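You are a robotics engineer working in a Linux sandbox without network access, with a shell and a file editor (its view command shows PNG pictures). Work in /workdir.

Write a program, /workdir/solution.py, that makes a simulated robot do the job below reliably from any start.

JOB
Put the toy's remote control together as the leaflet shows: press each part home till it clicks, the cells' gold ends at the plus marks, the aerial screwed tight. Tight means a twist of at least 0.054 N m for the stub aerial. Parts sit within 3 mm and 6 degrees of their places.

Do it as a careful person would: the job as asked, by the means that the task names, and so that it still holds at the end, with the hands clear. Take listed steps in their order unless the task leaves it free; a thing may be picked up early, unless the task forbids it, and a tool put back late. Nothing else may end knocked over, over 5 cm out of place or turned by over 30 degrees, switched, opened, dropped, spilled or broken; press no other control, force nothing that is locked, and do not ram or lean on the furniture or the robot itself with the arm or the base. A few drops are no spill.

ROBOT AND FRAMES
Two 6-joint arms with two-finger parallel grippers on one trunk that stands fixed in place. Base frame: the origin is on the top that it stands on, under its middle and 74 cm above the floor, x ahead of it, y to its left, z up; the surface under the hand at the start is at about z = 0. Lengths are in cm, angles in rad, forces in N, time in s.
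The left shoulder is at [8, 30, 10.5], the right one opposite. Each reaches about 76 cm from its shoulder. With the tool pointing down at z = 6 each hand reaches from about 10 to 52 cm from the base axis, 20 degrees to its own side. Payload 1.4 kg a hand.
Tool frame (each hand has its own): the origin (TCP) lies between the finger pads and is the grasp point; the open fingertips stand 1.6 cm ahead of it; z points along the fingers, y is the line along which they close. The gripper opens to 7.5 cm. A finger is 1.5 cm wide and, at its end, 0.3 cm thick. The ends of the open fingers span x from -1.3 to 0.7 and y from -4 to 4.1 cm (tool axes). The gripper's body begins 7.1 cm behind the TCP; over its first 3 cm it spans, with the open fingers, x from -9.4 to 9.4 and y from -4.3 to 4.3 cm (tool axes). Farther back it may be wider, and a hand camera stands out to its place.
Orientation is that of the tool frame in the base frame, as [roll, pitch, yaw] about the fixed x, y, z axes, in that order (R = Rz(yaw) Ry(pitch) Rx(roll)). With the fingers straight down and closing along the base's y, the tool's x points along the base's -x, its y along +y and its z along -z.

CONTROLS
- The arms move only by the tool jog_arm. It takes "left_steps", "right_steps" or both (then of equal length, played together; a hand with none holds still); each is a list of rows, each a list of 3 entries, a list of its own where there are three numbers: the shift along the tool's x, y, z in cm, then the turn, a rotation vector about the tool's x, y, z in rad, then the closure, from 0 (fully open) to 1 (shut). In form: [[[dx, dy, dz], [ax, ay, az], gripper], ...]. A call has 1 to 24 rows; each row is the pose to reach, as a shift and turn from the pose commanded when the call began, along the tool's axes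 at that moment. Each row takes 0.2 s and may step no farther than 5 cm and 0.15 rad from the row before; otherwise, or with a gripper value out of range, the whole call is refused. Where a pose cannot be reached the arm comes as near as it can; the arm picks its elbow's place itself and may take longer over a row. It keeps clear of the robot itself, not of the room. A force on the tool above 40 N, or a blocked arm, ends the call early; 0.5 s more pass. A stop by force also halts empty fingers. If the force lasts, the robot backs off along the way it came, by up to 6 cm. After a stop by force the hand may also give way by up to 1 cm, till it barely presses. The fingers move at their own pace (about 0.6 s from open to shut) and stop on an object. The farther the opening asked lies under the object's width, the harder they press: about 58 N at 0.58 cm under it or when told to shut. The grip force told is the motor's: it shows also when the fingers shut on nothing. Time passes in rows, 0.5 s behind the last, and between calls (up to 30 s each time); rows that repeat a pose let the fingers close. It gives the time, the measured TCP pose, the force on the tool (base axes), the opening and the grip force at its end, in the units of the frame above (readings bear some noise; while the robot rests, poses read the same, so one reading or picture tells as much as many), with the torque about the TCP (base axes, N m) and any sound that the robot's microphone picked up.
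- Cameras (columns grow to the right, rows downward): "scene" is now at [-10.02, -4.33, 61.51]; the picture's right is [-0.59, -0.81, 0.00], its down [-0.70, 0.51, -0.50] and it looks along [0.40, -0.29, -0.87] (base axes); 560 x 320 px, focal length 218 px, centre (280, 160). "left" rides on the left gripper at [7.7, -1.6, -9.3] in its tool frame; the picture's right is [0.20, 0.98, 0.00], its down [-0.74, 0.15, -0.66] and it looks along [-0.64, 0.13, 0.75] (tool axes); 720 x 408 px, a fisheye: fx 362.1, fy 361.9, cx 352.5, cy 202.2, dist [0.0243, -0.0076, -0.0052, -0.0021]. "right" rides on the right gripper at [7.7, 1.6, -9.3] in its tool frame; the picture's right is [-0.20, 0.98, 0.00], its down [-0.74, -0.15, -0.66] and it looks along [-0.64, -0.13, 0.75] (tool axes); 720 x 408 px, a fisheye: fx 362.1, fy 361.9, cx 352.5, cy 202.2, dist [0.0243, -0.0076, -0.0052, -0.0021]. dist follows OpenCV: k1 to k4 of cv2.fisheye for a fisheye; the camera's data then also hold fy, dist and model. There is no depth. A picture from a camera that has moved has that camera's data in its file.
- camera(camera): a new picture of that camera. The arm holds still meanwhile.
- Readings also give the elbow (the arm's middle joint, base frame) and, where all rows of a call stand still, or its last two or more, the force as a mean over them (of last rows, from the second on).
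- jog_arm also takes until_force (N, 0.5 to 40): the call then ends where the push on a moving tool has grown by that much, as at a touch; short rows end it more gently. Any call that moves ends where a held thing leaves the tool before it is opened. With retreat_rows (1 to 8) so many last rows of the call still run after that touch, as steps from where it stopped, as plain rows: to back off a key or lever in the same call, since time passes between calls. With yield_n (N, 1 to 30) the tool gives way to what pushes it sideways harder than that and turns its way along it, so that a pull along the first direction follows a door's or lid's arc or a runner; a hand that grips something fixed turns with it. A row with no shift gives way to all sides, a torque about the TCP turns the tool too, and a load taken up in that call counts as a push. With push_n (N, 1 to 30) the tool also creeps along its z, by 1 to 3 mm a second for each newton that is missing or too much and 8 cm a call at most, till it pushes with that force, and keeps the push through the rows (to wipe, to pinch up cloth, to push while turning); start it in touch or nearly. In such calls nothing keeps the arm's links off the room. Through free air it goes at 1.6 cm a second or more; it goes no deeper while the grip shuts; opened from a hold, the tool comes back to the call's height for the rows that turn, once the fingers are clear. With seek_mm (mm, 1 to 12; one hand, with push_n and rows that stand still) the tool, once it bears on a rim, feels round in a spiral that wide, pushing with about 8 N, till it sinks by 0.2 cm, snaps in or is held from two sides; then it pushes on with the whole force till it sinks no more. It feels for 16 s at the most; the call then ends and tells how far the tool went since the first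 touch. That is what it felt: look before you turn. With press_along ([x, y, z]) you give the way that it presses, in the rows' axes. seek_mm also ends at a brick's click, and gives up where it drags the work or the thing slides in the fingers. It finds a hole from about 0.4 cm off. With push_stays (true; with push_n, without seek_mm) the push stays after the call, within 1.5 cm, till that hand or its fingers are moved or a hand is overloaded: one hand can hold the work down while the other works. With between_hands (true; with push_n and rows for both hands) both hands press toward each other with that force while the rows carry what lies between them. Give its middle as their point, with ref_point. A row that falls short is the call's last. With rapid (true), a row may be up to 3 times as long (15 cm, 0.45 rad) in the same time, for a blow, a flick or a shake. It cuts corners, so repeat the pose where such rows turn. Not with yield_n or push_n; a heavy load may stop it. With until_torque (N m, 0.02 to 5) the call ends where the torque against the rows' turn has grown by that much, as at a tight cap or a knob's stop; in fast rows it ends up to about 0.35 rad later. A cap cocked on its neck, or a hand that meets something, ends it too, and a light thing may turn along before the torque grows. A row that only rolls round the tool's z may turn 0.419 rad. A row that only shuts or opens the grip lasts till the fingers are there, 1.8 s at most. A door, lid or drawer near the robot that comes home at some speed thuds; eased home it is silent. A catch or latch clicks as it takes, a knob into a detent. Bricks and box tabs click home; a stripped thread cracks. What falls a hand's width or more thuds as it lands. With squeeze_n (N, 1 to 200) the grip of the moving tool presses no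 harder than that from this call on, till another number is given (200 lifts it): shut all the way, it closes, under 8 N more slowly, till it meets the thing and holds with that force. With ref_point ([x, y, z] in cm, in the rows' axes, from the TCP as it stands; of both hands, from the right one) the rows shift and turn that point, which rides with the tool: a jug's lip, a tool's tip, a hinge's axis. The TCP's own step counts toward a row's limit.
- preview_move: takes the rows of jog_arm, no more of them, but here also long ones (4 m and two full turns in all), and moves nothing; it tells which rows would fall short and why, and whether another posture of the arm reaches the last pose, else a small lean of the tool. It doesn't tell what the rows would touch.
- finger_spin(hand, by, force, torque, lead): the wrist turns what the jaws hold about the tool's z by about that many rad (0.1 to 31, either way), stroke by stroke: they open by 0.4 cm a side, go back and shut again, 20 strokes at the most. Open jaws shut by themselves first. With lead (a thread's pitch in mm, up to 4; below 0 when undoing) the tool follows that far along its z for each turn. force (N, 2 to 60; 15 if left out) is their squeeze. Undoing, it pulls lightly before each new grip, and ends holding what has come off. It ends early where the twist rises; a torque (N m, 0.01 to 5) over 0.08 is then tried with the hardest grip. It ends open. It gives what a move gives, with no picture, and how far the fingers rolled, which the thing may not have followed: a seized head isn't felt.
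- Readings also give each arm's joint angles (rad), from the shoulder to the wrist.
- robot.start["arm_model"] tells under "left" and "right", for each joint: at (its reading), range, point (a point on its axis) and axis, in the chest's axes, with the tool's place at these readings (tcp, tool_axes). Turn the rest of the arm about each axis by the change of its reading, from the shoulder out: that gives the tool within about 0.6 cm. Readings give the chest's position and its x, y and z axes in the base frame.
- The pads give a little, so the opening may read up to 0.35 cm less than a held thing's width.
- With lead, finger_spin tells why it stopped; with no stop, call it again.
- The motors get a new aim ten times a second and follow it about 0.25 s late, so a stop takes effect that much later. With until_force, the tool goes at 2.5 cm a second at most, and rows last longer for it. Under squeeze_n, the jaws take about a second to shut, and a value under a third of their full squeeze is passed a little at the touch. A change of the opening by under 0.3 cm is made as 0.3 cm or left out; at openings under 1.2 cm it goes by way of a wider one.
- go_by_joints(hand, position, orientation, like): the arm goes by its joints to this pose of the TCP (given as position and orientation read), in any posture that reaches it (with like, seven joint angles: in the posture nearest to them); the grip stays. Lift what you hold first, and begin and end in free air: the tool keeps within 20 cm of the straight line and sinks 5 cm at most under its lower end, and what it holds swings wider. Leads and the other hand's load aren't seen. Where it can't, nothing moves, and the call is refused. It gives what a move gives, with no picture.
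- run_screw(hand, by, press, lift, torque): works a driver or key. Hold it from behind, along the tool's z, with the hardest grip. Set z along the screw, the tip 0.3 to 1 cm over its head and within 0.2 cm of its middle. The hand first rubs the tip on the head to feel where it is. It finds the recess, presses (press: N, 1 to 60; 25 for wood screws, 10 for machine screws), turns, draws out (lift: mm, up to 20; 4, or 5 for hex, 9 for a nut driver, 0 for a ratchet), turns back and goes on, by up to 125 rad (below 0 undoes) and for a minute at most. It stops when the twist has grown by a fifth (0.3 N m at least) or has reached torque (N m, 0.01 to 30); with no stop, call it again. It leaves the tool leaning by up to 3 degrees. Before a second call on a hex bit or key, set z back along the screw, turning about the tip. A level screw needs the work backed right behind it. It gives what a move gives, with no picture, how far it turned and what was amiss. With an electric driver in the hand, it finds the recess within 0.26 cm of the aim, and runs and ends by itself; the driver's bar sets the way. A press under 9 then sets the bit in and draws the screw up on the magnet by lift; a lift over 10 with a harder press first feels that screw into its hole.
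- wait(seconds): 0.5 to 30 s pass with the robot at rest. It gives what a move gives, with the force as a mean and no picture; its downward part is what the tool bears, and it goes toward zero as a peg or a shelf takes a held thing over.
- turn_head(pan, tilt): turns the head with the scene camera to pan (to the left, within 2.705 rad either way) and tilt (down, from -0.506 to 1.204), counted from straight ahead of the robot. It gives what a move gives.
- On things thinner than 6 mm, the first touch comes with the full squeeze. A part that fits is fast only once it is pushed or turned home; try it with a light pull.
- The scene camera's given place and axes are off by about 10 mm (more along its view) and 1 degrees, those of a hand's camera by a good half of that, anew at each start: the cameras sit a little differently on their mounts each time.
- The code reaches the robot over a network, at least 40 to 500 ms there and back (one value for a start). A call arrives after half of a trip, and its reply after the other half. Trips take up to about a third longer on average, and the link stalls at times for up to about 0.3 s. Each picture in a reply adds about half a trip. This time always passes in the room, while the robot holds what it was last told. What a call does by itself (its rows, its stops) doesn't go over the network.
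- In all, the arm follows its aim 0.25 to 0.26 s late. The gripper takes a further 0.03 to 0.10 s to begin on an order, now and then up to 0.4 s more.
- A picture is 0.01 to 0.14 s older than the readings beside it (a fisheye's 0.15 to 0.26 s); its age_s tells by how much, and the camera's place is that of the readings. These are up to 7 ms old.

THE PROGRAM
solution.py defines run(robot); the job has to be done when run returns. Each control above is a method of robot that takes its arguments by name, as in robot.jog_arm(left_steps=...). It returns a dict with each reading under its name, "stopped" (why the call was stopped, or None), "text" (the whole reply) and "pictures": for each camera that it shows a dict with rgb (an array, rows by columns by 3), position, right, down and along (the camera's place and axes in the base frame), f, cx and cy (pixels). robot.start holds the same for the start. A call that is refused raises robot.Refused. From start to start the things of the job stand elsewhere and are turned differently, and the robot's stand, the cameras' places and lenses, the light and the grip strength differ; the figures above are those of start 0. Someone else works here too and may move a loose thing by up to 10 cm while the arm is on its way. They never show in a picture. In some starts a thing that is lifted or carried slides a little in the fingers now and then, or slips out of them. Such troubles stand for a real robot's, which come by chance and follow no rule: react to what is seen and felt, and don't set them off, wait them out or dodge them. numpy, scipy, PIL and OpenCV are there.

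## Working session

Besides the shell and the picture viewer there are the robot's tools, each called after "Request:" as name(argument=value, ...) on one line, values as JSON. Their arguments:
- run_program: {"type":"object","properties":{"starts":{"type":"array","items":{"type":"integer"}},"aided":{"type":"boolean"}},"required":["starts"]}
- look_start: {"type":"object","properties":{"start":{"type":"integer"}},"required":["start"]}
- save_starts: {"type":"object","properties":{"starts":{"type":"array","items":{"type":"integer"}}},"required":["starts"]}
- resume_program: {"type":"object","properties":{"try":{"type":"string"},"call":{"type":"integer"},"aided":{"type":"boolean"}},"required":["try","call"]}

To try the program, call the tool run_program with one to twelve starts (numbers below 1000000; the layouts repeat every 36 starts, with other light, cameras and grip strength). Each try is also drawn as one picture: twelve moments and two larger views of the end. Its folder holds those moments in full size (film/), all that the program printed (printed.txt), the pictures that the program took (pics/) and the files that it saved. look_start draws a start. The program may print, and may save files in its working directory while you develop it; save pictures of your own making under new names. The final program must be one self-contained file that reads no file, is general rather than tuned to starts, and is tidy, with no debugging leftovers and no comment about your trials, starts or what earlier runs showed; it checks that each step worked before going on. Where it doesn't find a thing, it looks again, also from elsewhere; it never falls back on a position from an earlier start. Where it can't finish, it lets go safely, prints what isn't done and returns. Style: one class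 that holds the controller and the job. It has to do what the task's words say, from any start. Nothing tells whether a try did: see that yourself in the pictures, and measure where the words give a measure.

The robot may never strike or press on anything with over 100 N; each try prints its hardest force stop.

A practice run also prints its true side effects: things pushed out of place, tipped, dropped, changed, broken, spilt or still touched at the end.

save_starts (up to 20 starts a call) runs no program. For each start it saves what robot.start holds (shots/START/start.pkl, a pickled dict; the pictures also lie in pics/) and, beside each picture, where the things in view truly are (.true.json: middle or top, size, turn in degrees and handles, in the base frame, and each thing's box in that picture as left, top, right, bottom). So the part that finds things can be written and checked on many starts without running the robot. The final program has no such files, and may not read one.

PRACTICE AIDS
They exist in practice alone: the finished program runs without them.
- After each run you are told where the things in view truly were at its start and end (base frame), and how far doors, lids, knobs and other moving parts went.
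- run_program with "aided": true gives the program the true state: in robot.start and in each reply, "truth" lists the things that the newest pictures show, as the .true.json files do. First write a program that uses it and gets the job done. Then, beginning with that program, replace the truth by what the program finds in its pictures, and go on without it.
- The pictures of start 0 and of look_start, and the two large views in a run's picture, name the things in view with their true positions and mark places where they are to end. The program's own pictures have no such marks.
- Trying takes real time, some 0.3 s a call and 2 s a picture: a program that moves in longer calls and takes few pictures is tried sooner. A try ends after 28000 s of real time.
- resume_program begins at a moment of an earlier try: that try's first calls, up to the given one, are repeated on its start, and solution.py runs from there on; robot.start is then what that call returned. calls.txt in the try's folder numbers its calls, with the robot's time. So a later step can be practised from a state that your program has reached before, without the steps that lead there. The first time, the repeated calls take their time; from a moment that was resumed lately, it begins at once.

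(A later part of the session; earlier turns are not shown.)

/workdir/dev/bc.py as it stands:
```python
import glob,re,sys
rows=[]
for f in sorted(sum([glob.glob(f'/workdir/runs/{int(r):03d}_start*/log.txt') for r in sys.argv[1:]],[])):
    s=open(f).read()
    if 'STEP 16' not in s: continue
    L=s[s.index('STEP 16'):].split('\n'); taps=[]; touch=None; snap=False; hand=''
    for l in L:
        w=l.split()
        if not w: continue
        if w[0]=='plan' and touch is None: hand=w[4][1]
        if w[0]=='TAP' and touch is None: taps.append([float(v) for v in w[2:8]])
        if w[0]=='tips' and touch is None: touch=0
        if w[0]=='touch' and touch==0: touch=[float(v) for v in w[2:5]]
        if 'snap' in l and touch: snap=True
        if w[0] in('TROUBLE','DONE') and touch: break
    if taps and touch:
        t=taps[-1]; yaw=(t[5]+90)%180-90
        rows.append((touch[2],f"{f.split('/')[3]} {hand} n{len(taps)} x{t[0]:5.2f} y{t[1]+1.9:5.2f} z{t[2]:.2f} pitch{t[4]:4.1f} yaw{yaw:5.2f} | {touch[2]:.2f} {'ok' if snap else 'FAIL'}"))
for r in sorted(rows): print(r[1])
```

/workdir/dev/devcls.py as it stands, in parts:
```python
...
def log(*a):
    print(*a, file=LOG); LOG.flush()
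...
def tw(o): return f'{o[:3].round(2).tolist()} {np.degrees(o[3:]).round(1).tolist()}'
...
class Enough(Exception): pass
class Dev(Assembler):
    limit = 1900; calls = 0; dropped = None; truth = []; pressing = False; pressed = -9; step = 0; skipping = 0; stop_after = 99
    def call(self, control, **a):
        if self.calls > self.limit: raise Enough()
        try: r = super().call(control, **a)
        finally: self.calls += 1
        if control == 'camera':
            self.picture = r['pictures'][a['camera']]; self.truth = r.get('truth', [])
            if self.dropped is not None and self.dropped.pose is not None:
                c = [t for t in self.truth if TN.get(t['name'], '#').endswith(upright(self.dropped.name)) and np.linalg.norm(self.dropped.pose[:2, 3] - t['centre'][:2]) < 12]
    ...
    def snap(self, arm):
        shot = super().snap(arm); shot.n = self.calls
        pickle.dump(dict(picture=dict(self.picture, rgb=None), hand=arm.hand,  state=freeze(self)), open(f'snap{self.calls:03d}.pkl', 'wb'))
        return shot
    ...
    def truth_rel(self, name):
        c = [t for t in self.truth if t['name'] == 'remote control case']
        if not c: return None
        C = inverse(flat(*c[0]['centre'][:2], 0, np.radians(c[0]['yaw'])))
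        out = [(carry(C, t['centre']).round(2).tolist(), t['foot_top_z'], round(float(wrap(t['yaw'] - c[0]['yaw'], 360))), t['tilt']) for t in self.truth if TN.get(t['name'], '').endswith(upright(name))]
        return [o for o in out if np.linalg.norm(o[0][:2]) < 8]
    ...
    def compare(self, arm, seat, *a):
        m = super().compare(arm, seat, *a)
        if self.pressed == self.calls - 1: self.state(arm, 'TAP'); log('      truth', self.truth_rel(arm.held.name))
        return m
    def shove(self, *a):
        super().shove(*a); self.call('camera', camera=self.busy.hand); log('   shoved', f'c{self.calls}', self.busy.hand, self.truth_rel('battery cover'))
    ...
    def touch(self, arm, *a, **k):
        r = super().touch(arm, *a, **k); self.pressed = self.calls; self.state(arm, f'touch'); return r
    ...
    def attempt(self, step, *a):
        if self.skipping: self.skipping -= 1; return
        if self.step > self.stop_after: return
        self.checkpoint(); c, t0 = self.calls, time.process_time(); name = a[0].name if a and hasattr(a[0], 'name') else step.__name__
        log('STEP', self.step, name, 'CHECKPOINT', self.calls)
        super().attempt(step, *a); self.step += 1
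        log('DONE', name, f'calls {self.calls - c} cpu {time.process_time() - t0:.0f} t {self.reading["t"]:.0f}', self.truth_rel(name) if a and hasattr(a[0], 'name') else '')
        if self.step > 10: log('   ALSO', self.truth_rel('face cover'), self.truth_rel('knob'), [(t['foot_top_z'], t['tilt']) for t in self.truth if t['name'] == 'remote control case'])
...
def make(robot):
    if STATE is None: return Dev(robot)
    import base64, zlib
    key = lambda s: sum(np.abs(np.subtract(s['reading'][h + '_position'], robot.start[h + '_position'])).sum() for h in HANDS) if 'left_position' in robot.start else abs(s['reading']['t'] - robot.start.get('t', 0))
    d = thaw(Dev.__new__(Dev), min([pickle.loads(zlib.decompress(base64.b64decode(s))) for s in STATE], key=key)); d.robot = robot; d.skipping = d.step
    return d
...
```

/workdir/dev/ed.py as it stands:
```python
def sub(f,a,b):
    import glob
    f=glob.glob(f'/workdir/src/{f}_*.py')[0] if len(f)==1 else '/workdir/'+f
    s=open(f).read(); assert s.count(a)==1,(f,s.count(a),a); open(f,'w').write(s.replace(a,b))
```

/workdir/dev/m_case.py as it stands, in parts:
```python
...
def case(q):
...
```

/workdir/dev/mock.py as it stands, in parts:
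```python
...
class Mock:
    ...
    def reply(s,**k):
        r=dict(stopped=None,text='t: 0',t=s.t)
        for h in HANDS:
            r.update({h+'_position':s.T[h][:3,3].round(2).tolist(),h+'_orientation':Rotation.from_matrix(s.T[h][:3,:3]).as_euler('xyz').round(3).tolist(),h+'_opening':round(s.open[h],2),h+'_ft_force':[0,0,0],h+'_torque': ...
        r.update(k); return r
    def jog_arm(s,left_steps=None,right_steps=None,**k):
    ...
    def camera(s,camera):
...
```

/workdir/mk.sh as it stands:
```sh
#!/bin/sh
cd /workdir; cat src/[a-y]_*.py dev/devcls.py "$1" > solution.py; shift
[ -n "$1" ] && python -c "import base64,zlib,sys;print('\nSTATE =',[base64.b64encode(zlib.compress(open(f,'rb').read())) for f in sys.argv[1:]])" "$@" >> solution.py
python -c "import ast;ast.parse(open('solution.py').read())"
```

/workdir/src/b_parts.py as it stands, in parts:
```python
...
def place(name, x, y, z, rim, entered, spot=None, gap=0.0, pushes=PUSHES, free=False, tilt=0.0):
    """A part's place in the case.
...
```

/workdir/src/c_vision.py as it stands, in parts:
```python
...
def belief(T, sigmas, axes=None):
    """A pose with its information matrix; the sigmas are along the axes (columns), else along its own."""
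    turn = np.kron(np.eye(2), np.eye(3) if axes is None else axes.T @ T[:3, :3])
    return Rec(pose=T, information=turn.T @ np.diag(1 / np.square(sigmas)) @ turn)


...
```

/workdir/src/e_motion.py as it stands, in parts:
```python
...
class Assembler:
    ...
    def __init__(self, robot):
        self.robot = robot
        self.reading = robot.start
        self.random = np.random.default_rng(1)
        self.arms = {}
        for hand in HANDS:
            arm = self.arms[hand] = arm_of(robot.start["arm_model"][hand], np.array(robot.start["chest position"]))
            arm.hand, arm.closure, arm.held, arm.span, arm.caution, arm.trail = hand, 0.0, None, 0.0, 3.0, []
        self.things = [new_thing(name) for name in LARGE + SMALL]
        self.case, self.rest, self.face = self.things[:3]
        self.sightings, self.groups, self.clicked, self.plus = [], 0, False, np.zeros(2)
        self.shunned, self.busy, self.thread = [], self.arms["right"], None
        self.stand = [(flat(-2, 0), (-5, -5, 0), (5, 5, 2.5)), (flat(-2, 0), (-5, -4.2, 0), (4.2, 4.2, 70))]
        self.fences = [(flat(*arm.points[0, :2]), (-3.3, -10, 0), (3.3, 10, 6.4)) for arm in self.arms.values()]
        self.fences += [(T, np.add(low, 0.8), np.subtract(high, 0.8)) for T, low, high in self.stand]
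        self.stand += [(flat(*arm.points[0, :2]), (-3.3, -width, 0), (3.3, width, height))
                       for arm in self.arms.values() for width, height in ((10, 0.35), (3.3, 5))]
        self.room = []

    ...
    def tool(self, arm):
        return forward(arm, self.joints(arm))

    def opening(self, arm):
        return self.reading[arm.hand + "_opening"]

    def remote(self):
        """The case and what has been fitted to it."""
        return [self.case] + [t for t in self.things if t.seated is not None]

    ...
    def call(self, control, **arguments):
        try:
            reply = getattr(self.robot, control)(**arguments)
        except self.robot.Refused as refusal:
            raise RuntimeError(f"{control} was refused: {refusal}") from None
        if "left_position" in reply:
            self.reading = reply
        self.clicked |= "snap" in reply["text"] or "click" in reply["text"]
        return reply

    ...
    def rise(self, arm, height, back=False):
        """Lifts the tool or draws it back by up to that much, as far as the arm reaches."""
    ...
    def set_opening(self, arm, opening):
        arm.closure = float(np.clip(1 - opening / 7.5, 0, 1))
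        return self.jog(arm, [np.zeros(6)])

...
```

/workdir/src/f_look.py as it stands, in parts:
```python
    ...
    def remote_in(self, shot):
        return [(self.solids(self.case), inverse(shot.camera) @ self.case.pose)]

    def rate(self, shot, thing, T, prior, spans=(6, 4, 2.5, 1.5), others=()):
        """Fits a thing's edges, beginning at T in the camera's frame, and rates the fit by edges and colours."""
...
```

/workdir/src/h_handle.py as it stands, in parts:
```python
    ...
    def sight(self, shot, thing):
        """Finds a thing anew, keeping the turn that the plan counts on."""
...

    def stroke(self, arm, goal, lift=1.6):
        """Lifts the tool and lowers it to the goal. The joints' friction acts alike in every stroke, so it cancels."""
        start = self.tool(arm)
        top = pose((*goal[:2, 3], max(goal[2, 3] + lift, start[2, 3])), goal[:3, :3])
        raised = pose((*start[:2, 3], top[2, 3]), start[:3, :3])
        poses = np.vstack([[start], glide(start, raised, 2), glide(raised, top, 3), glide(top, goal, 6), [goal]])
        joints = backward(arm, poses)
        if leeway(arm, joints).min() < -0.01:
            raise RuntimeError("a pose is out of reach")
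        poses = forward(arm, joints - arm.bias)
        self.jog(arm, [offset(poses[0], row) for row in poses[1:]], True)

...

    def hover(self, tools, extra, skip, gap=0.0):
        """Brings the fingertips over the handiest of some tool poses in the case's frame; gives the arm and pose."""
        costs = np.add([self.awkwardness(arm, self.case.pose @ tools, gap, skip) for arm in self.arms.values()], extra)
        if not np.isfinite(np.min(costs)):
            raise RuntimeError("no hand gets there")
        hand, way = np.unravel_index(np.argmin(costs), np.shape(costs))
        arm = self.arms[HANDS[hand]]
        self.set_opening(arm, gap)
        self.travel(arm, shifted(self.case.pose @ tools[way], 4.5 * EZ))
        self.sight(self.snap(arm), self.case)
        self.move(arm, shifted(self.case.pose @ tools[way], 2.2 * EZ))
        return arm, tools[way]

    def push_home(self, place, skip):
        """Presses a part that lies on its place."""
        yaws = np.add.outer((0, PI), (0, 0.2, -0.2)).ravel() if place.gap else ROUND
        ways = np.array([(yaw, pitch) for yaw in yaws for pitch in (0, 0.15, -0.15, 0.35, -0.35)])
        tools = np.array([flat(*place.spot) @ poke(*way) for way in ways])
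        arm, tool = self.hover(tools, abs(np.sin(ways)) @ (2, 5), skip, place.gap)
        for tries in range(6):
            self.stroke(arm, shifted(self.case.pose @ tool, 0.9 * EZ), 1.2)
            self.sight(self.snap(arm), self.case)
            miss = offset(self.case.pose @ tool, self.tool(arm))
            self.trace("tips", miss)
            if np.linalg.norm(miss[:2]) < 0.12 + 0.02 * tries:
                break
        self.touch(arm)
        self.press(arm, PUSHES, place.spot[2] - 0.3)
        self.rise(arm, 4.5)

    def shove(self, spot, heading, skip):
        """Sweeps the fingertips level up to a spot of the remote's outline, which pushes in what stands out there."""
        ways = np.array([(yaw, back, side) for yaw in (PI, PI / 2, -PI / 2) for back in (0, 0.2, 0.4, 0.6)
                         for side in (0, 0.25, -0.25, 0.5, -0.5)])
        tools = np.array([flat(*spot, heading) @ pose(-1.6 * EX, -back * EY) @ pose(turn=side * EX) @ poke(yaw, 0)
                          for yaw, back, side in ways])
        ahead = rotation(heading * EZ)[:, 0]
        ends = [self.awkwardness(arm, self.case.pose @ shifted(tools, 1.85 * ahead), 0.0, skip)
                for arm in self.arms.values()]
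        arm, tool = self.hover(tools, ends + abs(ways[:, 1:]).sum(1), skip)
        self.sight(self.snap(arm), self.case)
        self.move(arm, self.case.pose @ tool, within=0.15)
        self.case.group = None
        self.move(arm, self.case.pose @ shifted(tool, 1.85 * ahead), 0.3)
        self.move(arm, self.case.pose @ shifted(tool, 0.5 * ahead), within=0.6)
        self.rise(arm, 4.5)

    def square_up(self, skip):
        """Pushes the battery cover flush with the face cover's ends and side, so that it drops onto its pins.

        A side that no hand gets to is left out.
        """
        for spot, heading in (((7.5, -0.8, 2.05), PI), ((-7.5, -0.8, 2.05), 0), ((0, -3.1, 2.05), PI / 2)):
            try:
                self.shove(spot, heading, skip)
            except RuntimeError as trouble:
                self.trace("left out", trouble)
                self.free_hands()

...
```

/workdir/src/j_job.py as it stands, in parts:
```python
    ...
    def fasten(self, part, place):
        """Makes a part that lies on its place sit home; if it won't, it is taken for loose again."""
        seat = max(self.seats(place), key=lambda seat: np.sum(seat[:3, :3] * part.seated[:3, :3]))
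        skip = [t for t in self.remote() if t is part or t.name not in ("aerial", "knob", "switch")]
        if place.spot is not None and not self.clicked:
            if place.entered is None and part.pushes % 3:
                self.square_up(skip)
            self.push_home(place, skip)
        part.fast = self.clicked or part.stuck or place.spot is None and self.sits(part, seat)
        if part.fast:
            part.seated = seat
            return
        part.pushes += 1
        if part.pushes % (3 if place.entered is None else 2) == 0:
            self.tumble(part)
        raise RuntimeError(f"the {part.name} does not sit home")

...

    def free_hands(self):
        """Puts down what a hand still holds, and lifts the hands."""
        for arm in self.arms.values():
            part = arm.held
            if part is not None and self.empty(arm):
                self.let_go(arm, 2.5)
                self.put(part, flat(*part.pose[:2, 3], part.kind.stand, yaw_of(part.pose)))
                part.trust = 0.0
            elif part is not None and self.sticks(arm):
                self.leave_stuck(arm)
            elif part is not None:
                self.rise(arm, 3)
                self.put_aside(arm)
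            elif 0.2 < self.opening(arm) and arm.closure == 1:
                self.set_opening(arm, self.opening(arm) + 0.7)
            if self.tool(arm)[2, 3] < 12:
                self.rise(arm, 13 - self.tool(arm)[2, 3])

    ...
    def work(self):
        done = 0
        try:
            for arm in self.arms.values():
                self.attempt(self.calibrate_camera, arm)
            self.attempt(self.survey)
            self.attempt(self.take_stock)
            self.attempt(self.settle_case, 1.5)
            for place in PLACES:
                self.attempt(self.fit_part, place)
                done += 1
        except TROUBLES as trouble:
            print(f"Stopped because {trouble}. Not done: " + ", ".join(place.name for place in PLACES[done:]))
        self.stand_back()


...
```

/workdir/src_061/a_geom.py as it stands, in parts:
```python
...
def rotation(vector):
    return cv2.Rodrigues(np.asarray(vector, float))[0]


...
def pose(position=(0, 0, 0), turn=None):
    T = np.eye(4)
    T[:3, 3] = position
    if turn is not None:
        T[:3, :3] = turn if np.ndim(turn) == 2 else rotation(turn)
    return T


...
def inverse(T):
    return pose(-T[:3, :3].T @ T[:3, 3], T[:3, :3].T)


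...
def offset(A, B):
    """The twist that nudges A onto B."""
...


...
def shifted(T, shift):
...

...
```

```bash
cd /workdir && cat > solution.py <<'E'
import numpy as np
from scipy.spatial.transform import Rotation as R
def show(robot, tag):
    seen = set()
    for cam in ('right', 'scene'):
        r = robot.camera(camera=cam)
        for t in r.get('truth', []):
            if any(k in t['name'] for k in ('case', 'knob', 'face')): seen.add(str((t['name'][:6], t['centre'], t['foot_top_z'], t['yaw'], t['tilt'])))
    print(tag, ' '.join(sorted(seen)))
def extra(r): return [l for l in r['text'].split('\n') if not l.startswith(('t:', 'stops so far', 'left_', 'right_', 'chest', 'head', 'left joints', 'right joints'))]
def run(robot):
    r = robot.start
    print(extra(r))
    def go(r, d, c, n=4, **k):
        M = R.from_euler('xyz', r['right_orientation']).as_matrix()
        v = M.T @ np.array(d, float)
        r = robot.jog_arm(right_steps=[[(v * (i + 1) / n).tolist(), [0, 0, 0], c] for i in range(n)], **k)
        print(r['right_position'], r['right_ft_force'], extra(r))
        return r
    c, s = np.cos(np.radians(-26)), np.sin(np.radians(-26))
    w = lambda x, y, z: (c * x - s * y, s * x + c * y, z)
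    r = go(r, (0, 0, 4.5), 0.78)
    r = go(r, w(-4.8, 1.4, 0), 1.0)
    r = go(r, (0, 0, -2.2), 1.0)
    show(robot, 'above')
    M = R.from_euler('xyz', r['right_orientation']).as_matrix()
    for f in (4, 10, 16, 22):
        r = go(r, (0, 0, 0), 1.0, 8, push_n=f, press_along=(-M[2]).tolist())
    r = go(r, (0, 0, 3), 1.0)
    show(robot, 'after')
E
```

```text
(no output)
```

Request:
resume_program(try="runs/061_start183", call=898, aided=true)

```text
start 183: the program ran to its end; ended at 1499 s after 12 calls; force stops 0; side effects: rc face is still touched; picture: runs/072_start183/film.png
truly, at the start (base frame, cm): remote control case middle [28.4, -9.0, 1.7], turned 103.0 degrees; horn button middle [35.4, -23.2, 0.9], turned 109.0 degrees; battery cell middle [33.7, 15.8, 0.7], turned 147.0 degrees; battery cell middle [45.8, 15.3, 0.7], turned 71.0 degrees; circuit board middle [23.7, 23.2, 2.0], turned -69.0 degrees; lever switch middle [29.7, -21.1, 1.0], turned -51.0 degrees; lever switch middle [21.8, 2.4, 1.0], turned -39.0 degrees; radio module middle [36.7, -27.6, 0.5], turned -155.0 degrees; face cover middle [25.3, -36.3, 0.7], turned 93.0 degrees; lever knob middle [20.9, -14.3, 0.6], turned -11.0 degrees; stub aerial middle [20.3, 14.6, 4.2], turned -69.0 degrees; battery cover middle [39.6, -8.9, 0.6], turned 66.0 degrees; parts rest middle [21.1, 21.1, 0.8], turned -69.0 degrees; remote control leaflet middle [61.0, -0.7, 13.3], turned -89.0 degrees; core pin holder middle [31.0, 71.5, 1.0], turned -90.0 degrees
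truly, at the end (base frame, cm): remote control case middle [20.3, 0.7, 1.7], turned -27.0 degrees; horn button middle [20.9, 1.7, 2.2], turned -17.0 degrees; battery cell middle [22.0, -2.3, 1.9], turned -27.0 degrees; battery cell middle [45.8, 15.3, 0.7], turned 71.0 degrees; lever switch middle [17.2, 3.6, 2.7], turned -27.0 degrees; lever switch middle [24.5, -0.1, 2.7], turned 63.0 degrees; face cover middle [20.9, 1.8, 1.9], turned -26.0 degrees; lever knob middle [24.5, -0.1, 3.9], turned -19.0 degrees; lever knob middle [17.2, 3.5, 3.9], turned -124.0 degrees; stub aerial middle [27.0, -1.3, 6.3], turned 16.0 degrees; battery cover middle [39.6, -8.9, 0.6], turned 66.0 degrees; parts rest middle [21.1, 21.1, 0.8], turned -69.0 degrees; remote control leaflet middle [61.0, -0.7, 13.3], turned -89.0 degrees
['heard: pop']
[21.5, -2.24, 7.44] [-0.8, 0.4, -0.4] []
[17.91, 1.16, 7.68] [-1.0, -1.3, -0.7] []
[17.94, 1.37, 5.73] [0.0, 1.2, 1.1] []
above ('face c', [20.8, 1.7, 2.0], [1.2, 2.9], -26.0, 1) ('lever ', [17.1, 3.5, 4.1], [3.5, 4.7], -124.0, 1) ('lever ', [24.5, -0.1, 3.9], [3.3, 4.5], -19.0, 1) ('remote', [20.3, 0.6, 1.7], [0.0, 3.4], -26.0, 0)
[17.9, 1.29, 4.37] [0.0, -1.5, 4.3] []
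[17.97, 1.21, 4.15] [-2.5, -1.4, 10.7] ['heard: snap']
[17.97, 1.22, 4.11] [-3.4, -3.2, 15.0] []
[17.92, 1.26, 4.03] [-5.3, -4.8, 19.9] []
[18.11, 1.22, 4.25] [-1.1, -2.0, 1.6] []
after ('face c', [20.9, 1.8, 1.9], [1.2, 2.7], -26.0, 0) ('lever ', [17.2, 3.5, 3.9], [3.3, 4.5], -124.0, 0) ('lever ', [24.5, -0.1, 3.9], [3.3, 4.5], -19.0, 0) ('remote', [20.3, 0.7, 1.7], [0.0, 3.4], -27.0, 0)
```

```bash
cd /workdir && grep -h -o "heard: [a-z, ]*" runs/0[456]*/log.txt | sort | uniq -c | sort -rn; for f in $(grep -l "pop" runs/0[3456]*/log.txt); do echo "== $f"; awk '/^STEP/{step=$2":"$3} /heard:.*pop/{print "  ",step, substr($0,1,100), "| prev:", substr(prev,1,90)} {prev=$0}' $f; done | head -70
```

```text
    620 heard: snap
      4 heard: pop
      3 heard: snap, snap
      2 heard: thud
      1 heard: thud, thud
== runs/042_start117/log.txt
   6:module    !! c381 None ['heard: pop'] | prev:    press c380 -2.1 1.26 1.15 0.44 0.79 0.46 F -0.7 0.0 19.3 o 2.54
== runs/045_start124/log.txt
   4:switch    !! c279 None ['heard: pop'] | prev:    press c278 -3.98 1.35 0.95 -0.87 -0.48 90.04 F 0.0 0.9 27.2 o 1.91
== runs/062_start187/log.txt
   7:switch    !! c241 None ['heard: pop'] | prev:    press c240 -3.96 1.3 1.0 0.22 -2.65 0.44 F -0.2 -0.7 18.6 o 1.95
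== runs/062_start191/log.txt
   6:switch    !! c200 None ['heard: pop'] | prev:    press c199 4.1 1.26 1.29 0.07 0.9 -90.2 F 1.0 0.1 24.0 o 1.92
```

```bash
cd /workdir && for s in "042_start117 381" "045_start124 279" "062_start187 241" "062_start191 200"; do set -- $s; echo "== $1"; grep -n -B9 -A16 "c$2 None \['heard: pop" runs/$1/log.txt | grep -v " loc \| held \|miss" | cut -c1-150; done
```

```text
== 042_start117
350-   TAP c376 -1.75 1.21 1.44 0.3 -0.01 0.3 F -1.0 -0.5 4.4 o 2.54
351-      truth [([-1.85, 1.1, 1.9], [1.5, 2.4], -180, 0)]
352-   press c377 -1.91 1.28 1.34 0.41 0.21 0.44 F 0.5 0.1 11.4 o 2.54
353-   press c378 -1.74 1.23 1.46 0.66 -0.2 0.4 F -1.1 -0.5 4.0 o 2.54
354-   press c379 -1.92 1.25 1.26 0.68 0.37 0.37 F -0.6 -0.8 15.3 o 2.54
355-   !! c380 None ['heard: snap']
356-   press c380 -2.1 1.26 1.15 0.44 0.79 0.46 F -0.7 0.0 19.3 o 2.54
357:   !! c381 None ['heard: pop']
358-   press c381 -1.81 1.33 1.46 0.61 0.08 0.31 F -0.5 -0.4 2.7 o 2.54
360-DONE module calls 47 cpu 3 t 645 [([-1.85, 1.1, 1.9], [1.5, 2.4], -180, 0)]
361-STEP 7 face cover CHECKPOINT 385
363-   plan c387 ('face cover', 'right', (0.0), (0.0))
366-   touch c397 3.72 -29.11 -0.18 -179.97 -0.44 -73.39 F 0.6 1.1 2.8 o 5.44
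368-   grip c402 3.74 55.7 [0.3, -0.5, -0.3]
369-   hold c402 [0.05, 0.19, -0.11] [0.2, 0.0, 0.2]
== 045_start124
243-   TAP c272 -4.11 1.15 1.46 -0.47 0.07 90.37 F 0.5 -0.5 3.3 o 1.91
244-      truth [([4.18, 1.17, 2.7], [1.4, 4.1], 90, 0), ([-4.12, 1.23, 2.8], [1.5, 4.2], 90, 1)]
245-   press c273 -4.1 1.21 1.31 -0.47 -0.08 90.03 F 0.5 0.4 11.1 o 1.91
246-   press c274 -4.06 1.17 1.46 -0.47 0.05 90.14 F -0.6 0.8 3.4 o 1.91
247-   press c275 -4.11 1.21 1.26 -0.47 -0.13 90.03 F 0.4 0.7 13.7 o 1.91
248-   press c276 -4.11 1.29 1.19 -0.47 -0.24 90.09 F 0.5 -0.8 18.4 o 1.91
249-   press c277 -4.13 1.31 1.13 -0.58 -0.24 90.09 F -0.3 0.5 22.6 o 1.91
250-   !! c278 None ['heard: snap']
251-   press c278 -3.98 1.35 0.95 -0.87 -0.48 90.04 F 0.0 0.9 27.2 o 1.91
252:   !! c279 None ['heard: pop']
253-   press c279 -4.09 1.27 1.45 -0.59 0.06 90.14 F 0.1 0.8 4.2 o 1.91
255-DONE switch calls 93 cpu 9 t 445 [([4.18, 1.17, 2.7], [1.4, 4.1], 90, 0), ([-4.02, 1.13, 2.8], [1.5, 4.2], 91, 0)]
256-STEP 5 button CHECKPOINT 283
258-   plan c286 ('button', 'right', (0.0), (0.0))
261-   touch c296 -16.57 -5.63 0.04 -179.33 1.27 122.34 F 1.5 -0.2 3.8 o 2.74
262-   floor c296 -0.042552173192569764
264-   grip c300 1.04 53.8 [-0.5, 0.3, 1.2]
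265-   hold c300 [-0.06, -0.02, -0.01] [0.2, -0.2, 0.1]
== 062_start187
185-   TAP c236 -4.02 1.21 1.32 0.16 -2.88 0.2 F -0.2 -1.2 3.4 o 1.95
186-      truth [([-4.1, 1.1, 2.8], [1.5, 4.2], 0, 1), ([4.1, 1.2, 2.7], [1.4, 4.1], 1, 0)]
187-   press c237 -3.94 1.24 1.17 0.03 -3.05 0.5 F -0.7 0.6 9.5 o 1.95
188-   press c238 -3.98 1.22 1.32 -0.12 -2.53 0.46 F 0.6 1.1 2.0 o 1.95
189-   press c239 -3.99 1.25 1.11 0.16 -2.77 0.44 F -0.2 1.5 13.0 o 1.95
190-   !! c240 None ['heard: snap']
191-   press c240 -3.96 1.3 1.0 0.22 -2.65 0.44 F -0.2 -0.7 18.6 o 1.95
192:   !! c241 None ['heard: pop']
193-   press c241 -4.0 1.19 1.3 -0.24 -2.53 0.53 F 0.6 0.5 4.9 o 1.95
195-DONE switch calls 63 cpu 7 t 417 [([-4.1, 1.1, 2.8], [1.5, 4.2], 0, 0), ([4.1, 1.2, 2.7], [1.4, 4.1], 1, 0)]
196-STEP 8 button CHECKPOINT 245
198-   plan c248 ('button', 'right', (0.0), (0.0), None)
201-   touch c257 4.34 -7.4 -0.25 179.96 1.41 176.18 F 0.1 -0.4 4.7 o 2.74
202-   floor c257 0.06715047506224181
204-   grip c261 1.06 55.1 [0.2, 0.8, -0.1]
205-   hold c261 [-0.14, -0.09, -0.11] [-0.2, 0.3, -0.0]
== 062_start191
175-      truth [([4.07, 1.19, 2.8], [1.5, 4.2], -91, 1)]
176-   press c193 4.09 1.22 1.45 -0.16 0.89 -90.15 F 1.0 0.0 11.5 o 1.92
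177-   press c194 4.1 1.22 1.42 -0.05 0.89 -90.15 F 0.7 0.4 14.8 o 1.92
178-   press c195 4.08 1.21 1.38 -0.05 0.95 -90.15 F 0.7 -0.3 20.1 o 1.92
179-   press c196 4.07 1.17 1.53 -0.26 0.49 -90.1 F 0.8 0.1 4.0 o 1.92
180-   press c197 4.12 1.22 1.41 -0.04 0.78 -90.15 F 0.8 0.6 14.4 o 1.92
181-   press c198 4.16 1.25 1.36 -0.04 0.9 -90.15 F 0.2 -1.2 19.6 o 1.92
182-   !! c199 None ['heard: snap']
183-   press c199 4.1 1.26 1.29 0.07 0.9 -90.2 F 1.0 0.1 24.0 o 1.92
184:   !! c200 None ['heard: pop']
185-   press c200 4.03 1.15 1.55 -0.44 0.89 -90.28 F -0.5 0.7 4.4 o 1.92
187-DONE switch calls 116 cpu 9 t 321 [([4.14, 1.16, 2.8], [1.5, 4.2], -89, 0)]
188-STEP 7 switch CHECKPOINT 204
190-   plan c206 ('lying switch', 'left', (0.0), (0.0), None)
193-   grip c217 1.92 57.5 [0.5, 0.4, -1.1]
194-   hold c217 [-0.07, -0.01, -0.11] [-0.1, 0.2, 0.1]
195-   touch c221 -7.19 -17.75 0.98 -58.38 -0.39 -63.05 F 0.1 -1.1 2.2 o 1.92
197-   plan c227 ('switch', 'right', (0.0), (0.0), None)
200-   touch c235 -5.6 -16.68 -0.22 -178.51 0.71 -64.7 F 0.4 1.7 3.2 o 3.6
```

```bash
cd /workdir && python dev/bc.py 42 43 44 45 46 47 48 49 50 51 52 53 54 55 56 57 58 59 60 62 | tail -22; cat src/f_look.py | sed -n 1,175p
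```

```text
048_start153 r n7 x-0.06 y-0.02 z1.46 pitch 1.3 yaw 0.03 | 2.55 ok
049_start163 r n2 x 0.01 y-0.06 z2.05 pitch-0.5 yaw-0.23 | 2.55 ok
060_start171 r n5 x-0.06 y-0.03 z1.89 pitch-0.3 yaw 0.08 | 2.56 ok
047_start133 r n2 x 0.00 y 0.00 z2.00 pitch-0.0 yaw 0.27 | 2.57 ok
048_start151 r n12 x-0.05 y-0.07 z1.81 pitch 0.1 yaw 0.19 | 2.57 ok
048_start147 r n1 x-0.07 y-0.01 z1.89 pitch 0.6 yaw 0.11 | 2.58 ok
062_start187 r n4 x 0.01 y-0.11 z1.73 pitch 0.3 yaw-0.08 | 2.59 ok
048_start155 r n1 x 0.02 y-0.07 z2.02 pitch 0.1 yaw-0.09 | 2.60 ok
047_start135 r n4 x-0.05 y-0.02 z1.79 pitch-0.1 yaw 0.13 | 2.61 ok
048_start144 r n1 x 0.01 y-0.03 z1.58 pitch-0.1 yaw 0.09 | 2.62 ok
048_start149 l n4 x 0.12 y-0.05 z1.89 pitch-0.1 yaw-0.06 | 2.63 ok
060_start173 r n1 x 0.07 y-0.02 z1.86 pitch-0.2 yaw-0.01 | 2.63 ok
047_start140 r n5 x-0.08 y-0.06 z1.78 pitch 0.3 yaw 0.22 | 2.64 ok
062_start183 r n2 x 0.02 y-0.07 z1.83 pitch-0.0 yaw 0.32 | 2.67 ok
060_start174 l n2 x-0.02 y-0.03 z1.76 pitch 1.2 yaw-0.21 | 2.69 ok
047_start143 r n11 x-0.07 y-0.03 z1.74 pitch 0.3 yaw-0.09 | 2.72 FAIL
049_start159 r n3 x-0.00 y-0.05 z1.76 pitch 0.3 yaw-0.20 | 2.78 FAIL
049_start167 r n3 x-0.08 y-0.04 z1.69 pitch-0.2 yaw-0.11 | 2.99 FAIL
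049_start161 l n2 x 0.06 y-0.08 z1.76 pitch 0.4 yaw-0.10 | 3.02 FAIL
049_start162 r n3 x 0.03 y-0.04 z1.69 pitch 0.8 yaw 0.47 | 3.03 FAIL
062_start191 l n8 x 0.11 y-0.05 z1.97 pitch-0.4 yaw-0.05 | 3.04 FAIL
049_start157 r n3 x 0.05 y-0.06 z2.07 pitch 0.9 yaw 0.11 | 3.05 FAIL

    # ------------------------------------------------------------ looking with the hands

    def calibrate_camera(self, arm):
        """Finds where the camera sits on its hand from the outline of the open fingers."""
        picture = self.call("camera", camera=arm.hand)["pictures"][arm.hand]
        arm.white = table_colour(picture)
        given = inverse(camera_of(picture)) @ tool_of(self.reading, arm.hand)
        shot = develop(picture, arm.white, None)
        shot.hidden[335:] = True
        fingers = finger_solids(self.opening(arm))
        _, guess = search(shot, fingers, [DARK], given, lattice(np.eye(3), (1.2, 1.2, 1.6), (6, 6, 4)), count=600)
        result = fit([(shot, fingers, [])], guess, belief(given, [0.5, 0.5, 0.6] + [0.012] * 3), (10, 7, 5, 3, 2, 1.5))
        arm.mount = inverse(result.pose)
        if result.quality < 0.55 and len(self.shunned) < 4:
            raise RuntimeError(f"the {arm.hand} fingers can't be made out")

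    def snap(self, arm):
        """A new picture; its floor is set to the height of the thing in view once the fingers have felt that."""
        picture = self.call("camera", camera=arm.hand)["pictures"][arm.hand]
        shot = develop(picture, arm.white, self.tool(arm) @ arm.mount)
        shot.arm, shot.joints, shot.floor = arm, self.joints(arm) - arm.bias, None
        shot.fingers = finger_solids(self.opening(arm)), inverse(arm.mount)
        shot.hidden = paint(shot, *shot.fingers)
        shot.hidden[392:] = True
        shot.hidden[345:, :290] = shot.hidden[345:, 420:] = True
        return shot

    def solids(self, thing):
        """A thing's solids; the case's include what sits fast in it."""
        if thing is not self.case:
            return thing.kind.solids
        return sum([moved(t.seated, t.kind.solids) for t in self.things if t.fast], thing.kind.solids)

    def masked(self, shot, thing):
        """The shot without what may hide a thing: its neighbours, parts loose in the case and the part held."""
        view = inverse(shot.camera)
        hidden = shot.hidden.copy()
        for t in self.things:
            if t is thing or t.pose is None or t.fast or t is self.rest or t is self.case:
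                continue
            vague = t.seated is not None or t.tumbled and thing is self.case
            if t is shot.arm.held:
                hidden |= paint(shot, t.kind.solids, inverse(shot.arm.mount) @ t.in_tool, 1)
            elif t.holder is None and t.kind is not thing.kind and (t.trust > SURE or vague):
                hidden |= paint(shot, t.kind.solids, view @ t.pose, 9 if vague else 1)
        return Rec(**dict(vars(shot), hidden=hidden))

    def beyond(self, thing, spot):
        """How far a spot lies outside a thing, as seen from above."""
        if thing.pose is None or thing.holder is not None:
            return np.inf
        return box_gaps([column(thing.pose, thing.kind.low, thing.kind.high)], np.array([(*spot[:2], 0)]))[0]

    def support(self, thing, spot):
        """The height at which a thing lies at a spot. It is not firm when astray, nor is a cell at the rest's edge."""
        gap = np.inf if thing.name in LARGE else self.beyond(self.rest, spot)
        perched = thing.name == "cell" and -0.8 < gap < 2.9
        raised = 0.45 if perched else (gap < 0) * (1.5 if thing.name == "board" else REST_TOP)
        if thing.astray and self.beyond(self.case, spot) < 1.5:
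            raised = 2.65 if self.face.fast and self.beyond(self.face, spot) < 0.3 else 1.5
        return Rec(height=thing.kind.stand + raised, raised=raised > 0, firm=not (perched or thing.astray))

    def lying_belief(self, shot, thing, T):
        """A thing that lies firm lies flat, as far as the arm's own pose is known."""
        world = shot.camera @ T
        support = self.support(thing, world[:2, 3])
        height = world[2, 3] if thing.astray else support.height if shot.floor is None else shot.floor
        level = flat(*world[:2, 3], height, yaw_of(world))
        J = np.kron(np.eye(2), level[:3, :3].T) @ sensitivity(shot.arm, shot.joints + shot.arm.bias, world[:3, 3])
        own = [3, 3, 0.15, 0.01, 0.01, 0.5] if support.firm else [3, 3, 0.15, 0.01, 0.15, 0.5]
        if thing.astray:
            own[2:5] = 0.8, 0.2, 0.2
        if shot.floor is not None:
            J[2], own[2] = 0, 0.02
        spread = J @ shot.arm.spread @ J.T + np.diag(np.square(own))
        return Rec(pose=inverse(shot.camera) @ level, information=np.linalg.inv(spread), rise=np.sqrt(spread[2, 2]))

    def remote_in(self, shot):
        return [(self.solids(self.case), inverse(shot.camera) @ self.case.pose)]

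    def rate(self, shot, thing, T, prior, spans=(6, 4, 2.5, 1.5), others=()):
        """Fits a thing's edges, beginning at T in the camera's frame, and rates the fit by edges and colours."""
        solids = self.solids(thing)
        result = fit([(shot, solids, others)], T, prior, spans)
        probes = probes_of(solids, result.pose, 2000, others)
        result.score = likeness(shot, probes, thing.kind.colours, result.pose[None], 0.05)[0]
        result.merit = result.score + result.quality if result.count > 15 else 0.0
        result.trust = result.merit * result.count / (result.count + 15)
        return result

    def examine(self, shot, thing, guess, reach, turn):
        """The best fit of a thing that lies within reach and turn of a guessed pose."""
        solids, colours, period = self.solids(thing), thing.kind.colours, thing.kind.period
        view = inverse(shot.camera)
        T = view @ guess
        others = self.remote_in(shot) if thing.astray else []
        results = [self.rate(shot, thing, T, self.lying_belief(shot, thing, T), others=others)] if turn < 1 else []
        if results and results[0].quality > 0.72 and results[0].score > 0.5:
            return results[0]
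        axes = np.c_[view[:3, :2], unit(T[:3, 3]) / abs(view[:3, 2] @ unit(T[:3, 3]))]
        rise = self.lying_belief(shot, thing, T).rise
        size = (thing.kind.high - thing.kind.low)[:2].max()
        step = 0.09 if size > 10 else 0.26
        count = int(min(turn, period / 2) / step)
        turns = np.arange(-count, count + 1) * step
        _, T = search(shot, solids, colours, T, lattice(axes, (reach, reach, 0), (6, 6, 0)), turns)
        if thing.astray:
            results.append(self.rate(shot, thing, T, self.lying_belief(shot, thing, T), others=others))
        for flip in (0, PI) if count * step > 2 and size > 4 else (0,):
            shifts = lattice(axes, (reach / 5, reach / 5, 1.5 * rise), (4, 4, 2 if rise > 0.3 else 0))
            _, fine = search(shot, solids, colours, T @ flat(0, 0, 0, flip), shifts,
                             np.array([0, -1, 1]) * step / 3 if period else (0,), 500)
            results.append(self.rate(shot, thing, fine, self.lying_belief(shot, thing, fine), others=others))
        return max(results, key=lambda result: result.merit)

    def rivals(self, shot, thing, T):
        """The other small things that are taken to lie where this one would, at that pose in the camera's frame."""
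        middle, twins = carry(shot.camera @ T, thing.kind.middle), max(1.4, np.linalg.norm(T[:3, 3]) / 12)
        others = [t for t in self.things[len(LARGE):] if t is not thing and t.pose is not None and t.holder is None]
        gaps = [np.linalg.norm((carry(t.pose, t.kind.middle) - middle)[:2]) for t in others]
        return [t for t, gap in zip(others, gaps) if thing.name not in LARGE and (
            gap < twins if upright(t.name) == upright(thing.name) else gap < 1.4 and t.seated is None)]

    def plausible(self, shot, thing, T):
        """Tells whether a thing can lie at that pose in the camera's frame, and is not just a bit of the remote."""
        middle = carry(shot.camera @ T, thing.kind.middle)
        if not self.may_lie(middle[None])[0]:
            return False
        if not thing.astray:
            return not (thing.tumbled and thing.handled and self.beyond(self.case, middle) < -0.3)
        points = carry(T, probes_of(thing.kind.solids, T, 300).points)
        rows, columns, _ = look_up(shot, project(shot.lens, points))
        own = sum(shot.odds[colour, rows, columns] for colour in thing.kind.colours)
        alike = [NAVY, PALE, DARK, STEEL] if thing.kind.colours == [DARK] else thing.kind.colours
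        behind = np.isin(cast(self.remote_in(shot), unit(points))[1], alike)
        borne = any(self.beyond(t, middle) < thing.kind.high[0] + 0.5 for t in self.things if t is not thing)
        return borne and 0.3 < middle[2] < 8 and (thing.name in LARGE or own @ behind < 0.65 * own.sum())

    def candidates(self, shot, thing, reach, turn, anywhere):
        """The good fits of a thing near where it was last seen, else anywhere in the picture."""
        def good(result):
            clear = result.quality > 0.45 and result.score > 0.25 and result.merit > 0.9
            if not (clear or result.quality > 0.62 and result.count > 200):
                return False
            return self.plausible(shot, thing, result.pose) and not any(
                upright(t.name) == upright(thing.name) or t.trust > result.trust
                for t in self.rivals(shot, thing, result.pose))

        view, results = self.masked(shot, thing), []
        if thing.tumbled and thing.pose is not None:
            height = max(self.support(thing, thing.pose[:2, 3]).height, thing.astray * thing.pose[2, 3])
            guess = flat(*thing.pose[:2, 3], height, yaw_of(thing.pose))
            results = [self.examine(view, thing, guess, *scope) for scope in ((1.0, 0.2), (reach, PI))]
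        elif thing.pose is not None:
            results = [self.examine(view, thing, thing.pose, reach, turn if thing.trust else PI)]
        results = [result for result in results if good(result)]
        if anywhere and not any(result.merit > 1.2 for result in results):
            reach = 0.6 + (thing.kind.high - thing.kind.low).max() / 4
            others = [self.examine(view, thing, guess, reach, PI) for guess in self.patches(view, thing)[:4]]
            least = max([result.merit + 0.15 for result in results], default=1.05)
            results += [result for result in others if good(result) and result.merit > least and result.quality > 0.5]
        return results

    def locate(self, shot, thing, reach=1.5, turn=0.2, anywhere=False):
        """Finds a thing in a picture and notes its pose; for one that has tumbled, each way of lying is tried."""
        known = thing.name, thing.astray
        names = [name for name in KINDS if upright(name) == upright(thing.name)]
        if thing.astray or thing.tumbled and thing.handled:
            self.locate(shot, self.case)
        forms = [(name, astray) for name in names for astray in (False, True) if thing.handled or not astray]
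        found = []
        for name, astray in forms if thing.tumbled else [known]:
            reshape(thing, name, astray)
            for result in self.candidates(shot, thing, reach, turn, anywhere):
```

```bash
cd /workdir && grep -H "STEP 16" runs/06[02]*/log.txt runs/049*/log.txt | sed 's/runs.//;s/.log.txt//' ; sed -n 175,240p src/f_look.py; cat dev/none.py dev/ed.py
```

```text
060_start168:STEP 16 battery cover CHECKPOINT 844
060_start169:STEP 16 battery cover CHECKPOINT 906
060_start171:STEP 16 battery cover CHECKPOINT 994
060_start172:STEP 16 battery cover CHECKPOINT 979
060_start173:STEP 16 battery cover CHECKPOINT 1103
060_start174:STEP 16 battery cover CHECKPOINT 1056
060_start175:STEP 16 battery cover CHECKPOINT 956
060_start176:STEP 16 battery cover CHECKPOINT 922
060_start177:STEP 16 battery cover CHECKPOINT 925
060_start179:STEP 16 battery cover CHECKPOINT 892
062_start183:STEP 16 battery cover CHECKPOINT 976
062_start184:STEP 16 battery cover CHECKPOINT 846
062_start187:STEP 16 battery cover CHECKPOINT 818
062_start191:STEP 16 battery cover CHECKPOINT 1024
049_start156:STEP 16 battery cover CHECKPOINT 919
049_start157:STEP 16 battery cover CHECKPOINT 937
049_start158:STEP 16 battery cover CHECKPOINT 837
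049_start159:STEP 16 battery cover CHECKPOINT 917
049_start160:STEP 16 battery cover CHECKPOINT 1033
049_start161:STEP 16 battery cover CHECKPOINT 1053
049_start162:STEP 16 battery cover CHECKPOINT 887
049_start163:STEP 16 battery cover CHECKPOINT 828
049_start167:STEP 16 battery cover CHECKPOINT 878
            for result in self.candidates(shot, thing, reach, turn, anywhere):
                inside = thing.tumbled and self.beyond(self.case, (shot.camera @ result.pose)[:2, 3]) < 0
                doubt = 0.2 * (astray != inside) + 0.05 * (name != known[0])
                found.append((result.merit - doubt, (name, astray), result))
        _, form, best = max(found, key=lambda entry: entry[0], default=(0, known, None))
        reshape(thing, *form)
        if best is not None:
            if thing.name == "face cover" and self.end_for_end(shot, best.pose):
                turned = best.pose @ flat(0, 0, 0, PI)
                best = self.rate(self.masked(shot, thing), thing, turned, self.lying_belief(shot, thing, turned))
            self.note(shot, thing, best)
        return best

    def blocked(self, shot, boxes):
        """The pixels that show the robot or one of the boxes."""
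        view = inverse(shot.camera)
        mask = paint(shot, [box_solid(*box) for box in boxes + self.stand], view, 0)
        for arm in self.arms.values():
            centres, radii = self.balls(arm, self.joints(arm))
            own = arm is getattr(shot, "arm", None)
            for centre, radius in list(zip(carry(view, centres), radii))[:(arm.links < 2).sum() if own else None]:
                if centre[2] > radius:
                    distance = centre[2] if shot.lens.dist is None else np.linalg.norm(centre)
                    size = radius * shot.lens.focal[0] / distance
                    mask |= np.linalg.norm(pixel_grid(shot.lens) - project(shot.lens, centre), axis=2) < 0.85 * size
        return mask

    def patches(self, shot, thing):
        """Poses at the patches of a thing's colours and about its size, the likeliest first.

        The outlines of the robot and the leaflet are known only roughly, so patches are taken with and without them.
        """
        extent = thing.kind.high - thing.kind.low
        blocked = self.blocked(shot, self.room[:2])
        core = distance_transform_edt(blocked) > 22
        hidden = shot.hidden
        if thing is not self.case and not thing.astray and self.case.pose is not None:
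            hidden = hidden | paint(shot, *self.remote_in(shot)[0], 3)
        found = []
        for mask, doubt in ((hidden | blocked, 0), (hidden, 0.4)):
            for pixels in blobs(Rec(odds=shot.odds, hidden=mask), thing.kind.colours, 40):
                middle = thing.kind.low[2] + 0.45 * extent[2]
                spot = on_plane(shot.lens, shot.camera, pixels.mean(0), middle + thing.kind.stand)
                spot = on_plane(shot.lens, shot.camera, pixels.mean(0), middle + self.support(thing, spot).height)
                distance = np.linalg.norm(spot - shot.camera[:3, 3])
                share = len(pixels) * (distance / shot.lens.focal[0]) ** 2 / (extent[0] * extent[1])
                away = 0 if thing.pose is None else np.linalg.norm(spot[:2] - thing.pose[:2, 3])
                free = self.may_lie(spot[None])[0] and core[tuple(pixels.T[::-1])].mean() < 0.5
                fresh = all(np.linalg.norm(guess[:2, 3] - spot[:2]) > 0.7 for _, guess in found)
                if 0.25 < share < 3.5 and distance < 55 and away < 22 and free and fresh:
                    guess = flat(*spot[:2], self.support(thing, spot).height)
                    found.append((abs(np.log(share)) + away / 8 + doubt, guess))
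        return [guess for _, guess in sorted(found, key=lambda entry: entry[0])]

    def has_moved(self, thing, seen, variances):
        turn = wrap(yaw_of(seen) - yaw_of(thing.pose), thing.kind.period) if thing.name in LARGE else 0
        shift = np.linalg.norm(seen[:2, 3] - thing.pose[:2, 3])
        return shift > 0.8 + 2 * np.sqrt(variances[:2].sum()) or abs(turn) > 0.03 + 3 * np.sqrt(variances[5])

    def note(self, shot, thing, result):
        """Takes a sighting into the things' poses and into the arm's calibration."""
        arm = shot.arm
        seen = shot.camera @ result.pose
        J = sensitivity(arm, shot.joints + arm.bias, seen[:3, 3])
        if thing.group is None or self.has_moved(thing, seen, np.diag(J @ arm.spread @ J.T)):
            self.groups += 1

def sub(f,a,b):
    import glob
    f=glob.glob(f'/workdir/src/{f}_*.py')[0] if len(f)==1 else '/workdir/'+f
    s=open(f).read(); assert s.count(a)==1,(f,s.count(a),a); open(f,'w').write(s.replace(a,b))
```

```bash
cd /workdir && cp -r src src_072 && python - <<'E'
exec(open('dev/ed.py').read())
sub('e','''        self.clicked |= "snap" in reply["text"] or "click" in reply["text"]
''','''        clicks = reply["text"].count("snap") + reply["text"].count("click")
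        self.clicked |= clicks > 0
        self.latched += clicks - reply["text"].count("pop")
''')
sub('e','''        self.sightings, self.groups, self.clicked, self.plus = [], 0, False, np.zeros(2)
''','''        self.sightings, self.groups, self.plus = [], 0, np.zeros(2)
        self.clicked, self.latched = False, 0
''')
sub('h','''    def hover(self, tools, extra, skip, gap=0.0):
''','''    def harmless(self, place=None):
        """The things of the remote that the fingertips may come near: the low ones and the one on that place."""
        return [t for t in self.remote() if t.place is place or t.name not in ("aerial", "knob", "switch")]

    def hover(self, tools, extra, skip, gap=0.0):
''')
sub('h','def push_home(self, place, skip):','def push_home(self, place):')
sub('h','abs(np.sin(ways)) @ (2, 5), skip, place.gap)','abs(np.sin(ways)) @ (2, 5), self.harmless(place), place.gap)')
sub('h','def shove(self, spot, heading, skip):','def shove(self, spot, heading):')
sub('h','''        ahead = rotation(heading * EZ)[:, 0]
''','''        ahead, skip = rotation(heading * EZ)[:, 0], self.harmless()
''')
sub('h','def square_up(self, skip):','def square_up(self):')
sub('h','self.shove(spot, heading, skip)','self.shove(spot, heading)')
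sub('j','''        skip = [t for t in self.remote() if t is part or t.name not in ("aerial", "knob", "switch")]
''','')
sub('j','self.square_up(skip)','self.square_up()')
sub('j','self.push_home(place, skip)','self.push_home(place)')
sub('j','''    def free_hands(self):
''','''    def press_again(self, places, count):
        """Presses at one place after the other, using up the list, till that many parts are latched."""
        while places and self.latched < count:
            self.clicked = False
            self.push_home(places.pop())
        if self.latched < count:
            print("A part has come loose and does not click home again.")
            self.latched = count

    def secure(self, fitted):
        """Sees to it that each part with a latch has clicked once more than it has popped loose.

        The sound does not tell which part it was, so those that no cover hides are tried, covers first.
        """
        places = [place for place in fitted if place.spot is not None]
        covers = [place for place in places if place.name.endswith("cover")]
        bare = [place for place in places
                if place.pose[2, 3] > 3 or all(cover.pose[1, 3] * place.pose[1, 3] < 0 for cover in covers)]
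        self.attempt(self.press_again, 2 * (bare + covers), len(places))

    def free_hands(self):
''')
sub('j','''                done += 1
''','''                done += 1
                self.secure(PLACES[:done])
''')
sub('dev/devcls.py','''        if self.skipping: self.skipping -= 1; return
''','''        if step.__name__ == 'press_again':
            if self.step > self.stop_after or self.resumed: return
            if self.latched != a[1]: log('   AGAIN', self.latched, a[1], f'c{self.calls}')
            return super().attempt(step, *a)
        if self.skipping: self.skipping -= 1; return
        self.resumed = False
''')
sub('dev/devcls.py','''d.robot = robot; d.skipping = d.step''','''d.robot = robot; d.skipping = d.step; d.resumed = True; vars(d).setdefault('latched', sum(t.fast and t.place.spot is not None for t in d.things))''')
sub('dev/devcls.py','''    limit = 1900;''','''    resumed = False; limit = 1900;''')
# slanted stroke
sub('h','''    def stroke(self, arm, goal, lift=1.6):
        """Lifts the tool and lowers it to the goal. The joints' friction acts alike in every stroke, so it cancels."""
        start = self.tool(arm)
        top = pose((*goal[:2, 3], max(goal[2, 3] + lift, start[2, 3])), goal[:3, :3])
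''','''    def stroke(self, arm, goal, lift=1.6, aside=(0, 0)):
        """Lifts the tool and lowers it to the goal, from that far aside.

        The joints' friction acts alike in every stroke, so it cancels.
        """
        start = self.tool(arm)
        top = pose((*goal[:2, 3] + aside, max(goal[2, 3] + lift, start[2, 3])), goal[:3, :3])
''')
E
cat > dev/x_lay.py <<'E'
TOUCH = False
def lay_on(self, arm, place, seat):
    part, aim = arm.held, np.array([0, 0.15, place.rim + 0.05])
    for tries in range(10):
        before = self.case.pose
        self.stroke(arm, self.case.pose @ shifted(seat, aim) @ inverse(part.in_tool), aside=-0.8 * self.case.pose[:2, 1])
        if TOUCH: self.touch(arm, 3.5)
        self.pressed = self.calls
        m = self.compare(arm, seat); miss = seat[:3, :3] @ m[:3]
        log('      aim', aim.round(2), 'case moved', tw(offset(before, self.case.pose)))
        if tries >= 2 and abs(miss[0]) < 0.06 and abs(miss[1]) < 0.1 and miss[2] < 0.85: break
        aim[0] -= 0.4 * miss[0]
    before, held = self.case.pose, self.tool(arm) @ part.in_tool
    self.set_opening(arm, self.opening(arm) + 0.45)
    shot = self.snap(arm); self.sight(shot, self.case)
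    log('   OPEN case moved', tw(offset(before, self.case.pose)), 'truth', self.truth_rel('battery cover'))
    view = inverse(shot.camera)
    for T in (view @ self.case.pose @ shifted(seat, 0.2 * EZ), view @ self.case.pose @ shifted(seat, 0.6 * EZ)):
        r = self.rate(shot, part, T, belief(T, (0.1, 0.1, 0.3, 0.15, 0.03, 0.02)), (10, 6, 4, 2.5, 1.5), self.remote_in(shot))
        log('   OPEN fit', round(r.quality, 2), round(r.score, 2), r.count, tw(offset(view @ self.case.pose @ seat, r.pose)))
    arm.held, part.holder = None, None
    self.put(part, held); self.rise(arm, 4.5)
    shot = self.snap(arm); self.sight(shot, self.case); view = inverse(shot.camera)
    for T in (view @ self.case.pose @ shifted(seat, 0.2 * EZ), view @ self.case.pose @ shifted(seat, 0.6 * EZ)):
        r = self.rate(shot, part, T, belief(T, (0.1, 0.1, 0.3, 0.15, 0.03, 0.02)), (10, 6, 4, 2.5, 1.5), self.remote_in(shot))
        log('   UP fit', round(r.quality, 2), round(r.score, 2), r.count, tw(offset(view @ self.case.pose @ seat, r.pose)))
    log('   UP truth', self.truth_rel('battery cover'))
    part.seated = shifted(seat, 0.4 * EZ)
    self.push_home(place)
    log('   RESULT', self.clicked)
    raise Enough()
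Dev.lay_on = lay_on
E
./mk.sh dev/x_lay.py runs/062_start191/state1024.pkl runs/062_start184/state846.pkl runs/049_start161/state1053.pkl runs/049_start167/state878.pkl runs/049_start157/state937.pkl runs/049_start162/state887.pkl; ls -la solution.py
```

```text
-rw-r--r-- 1 agent agent 456090 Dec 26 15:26 solution.py
```

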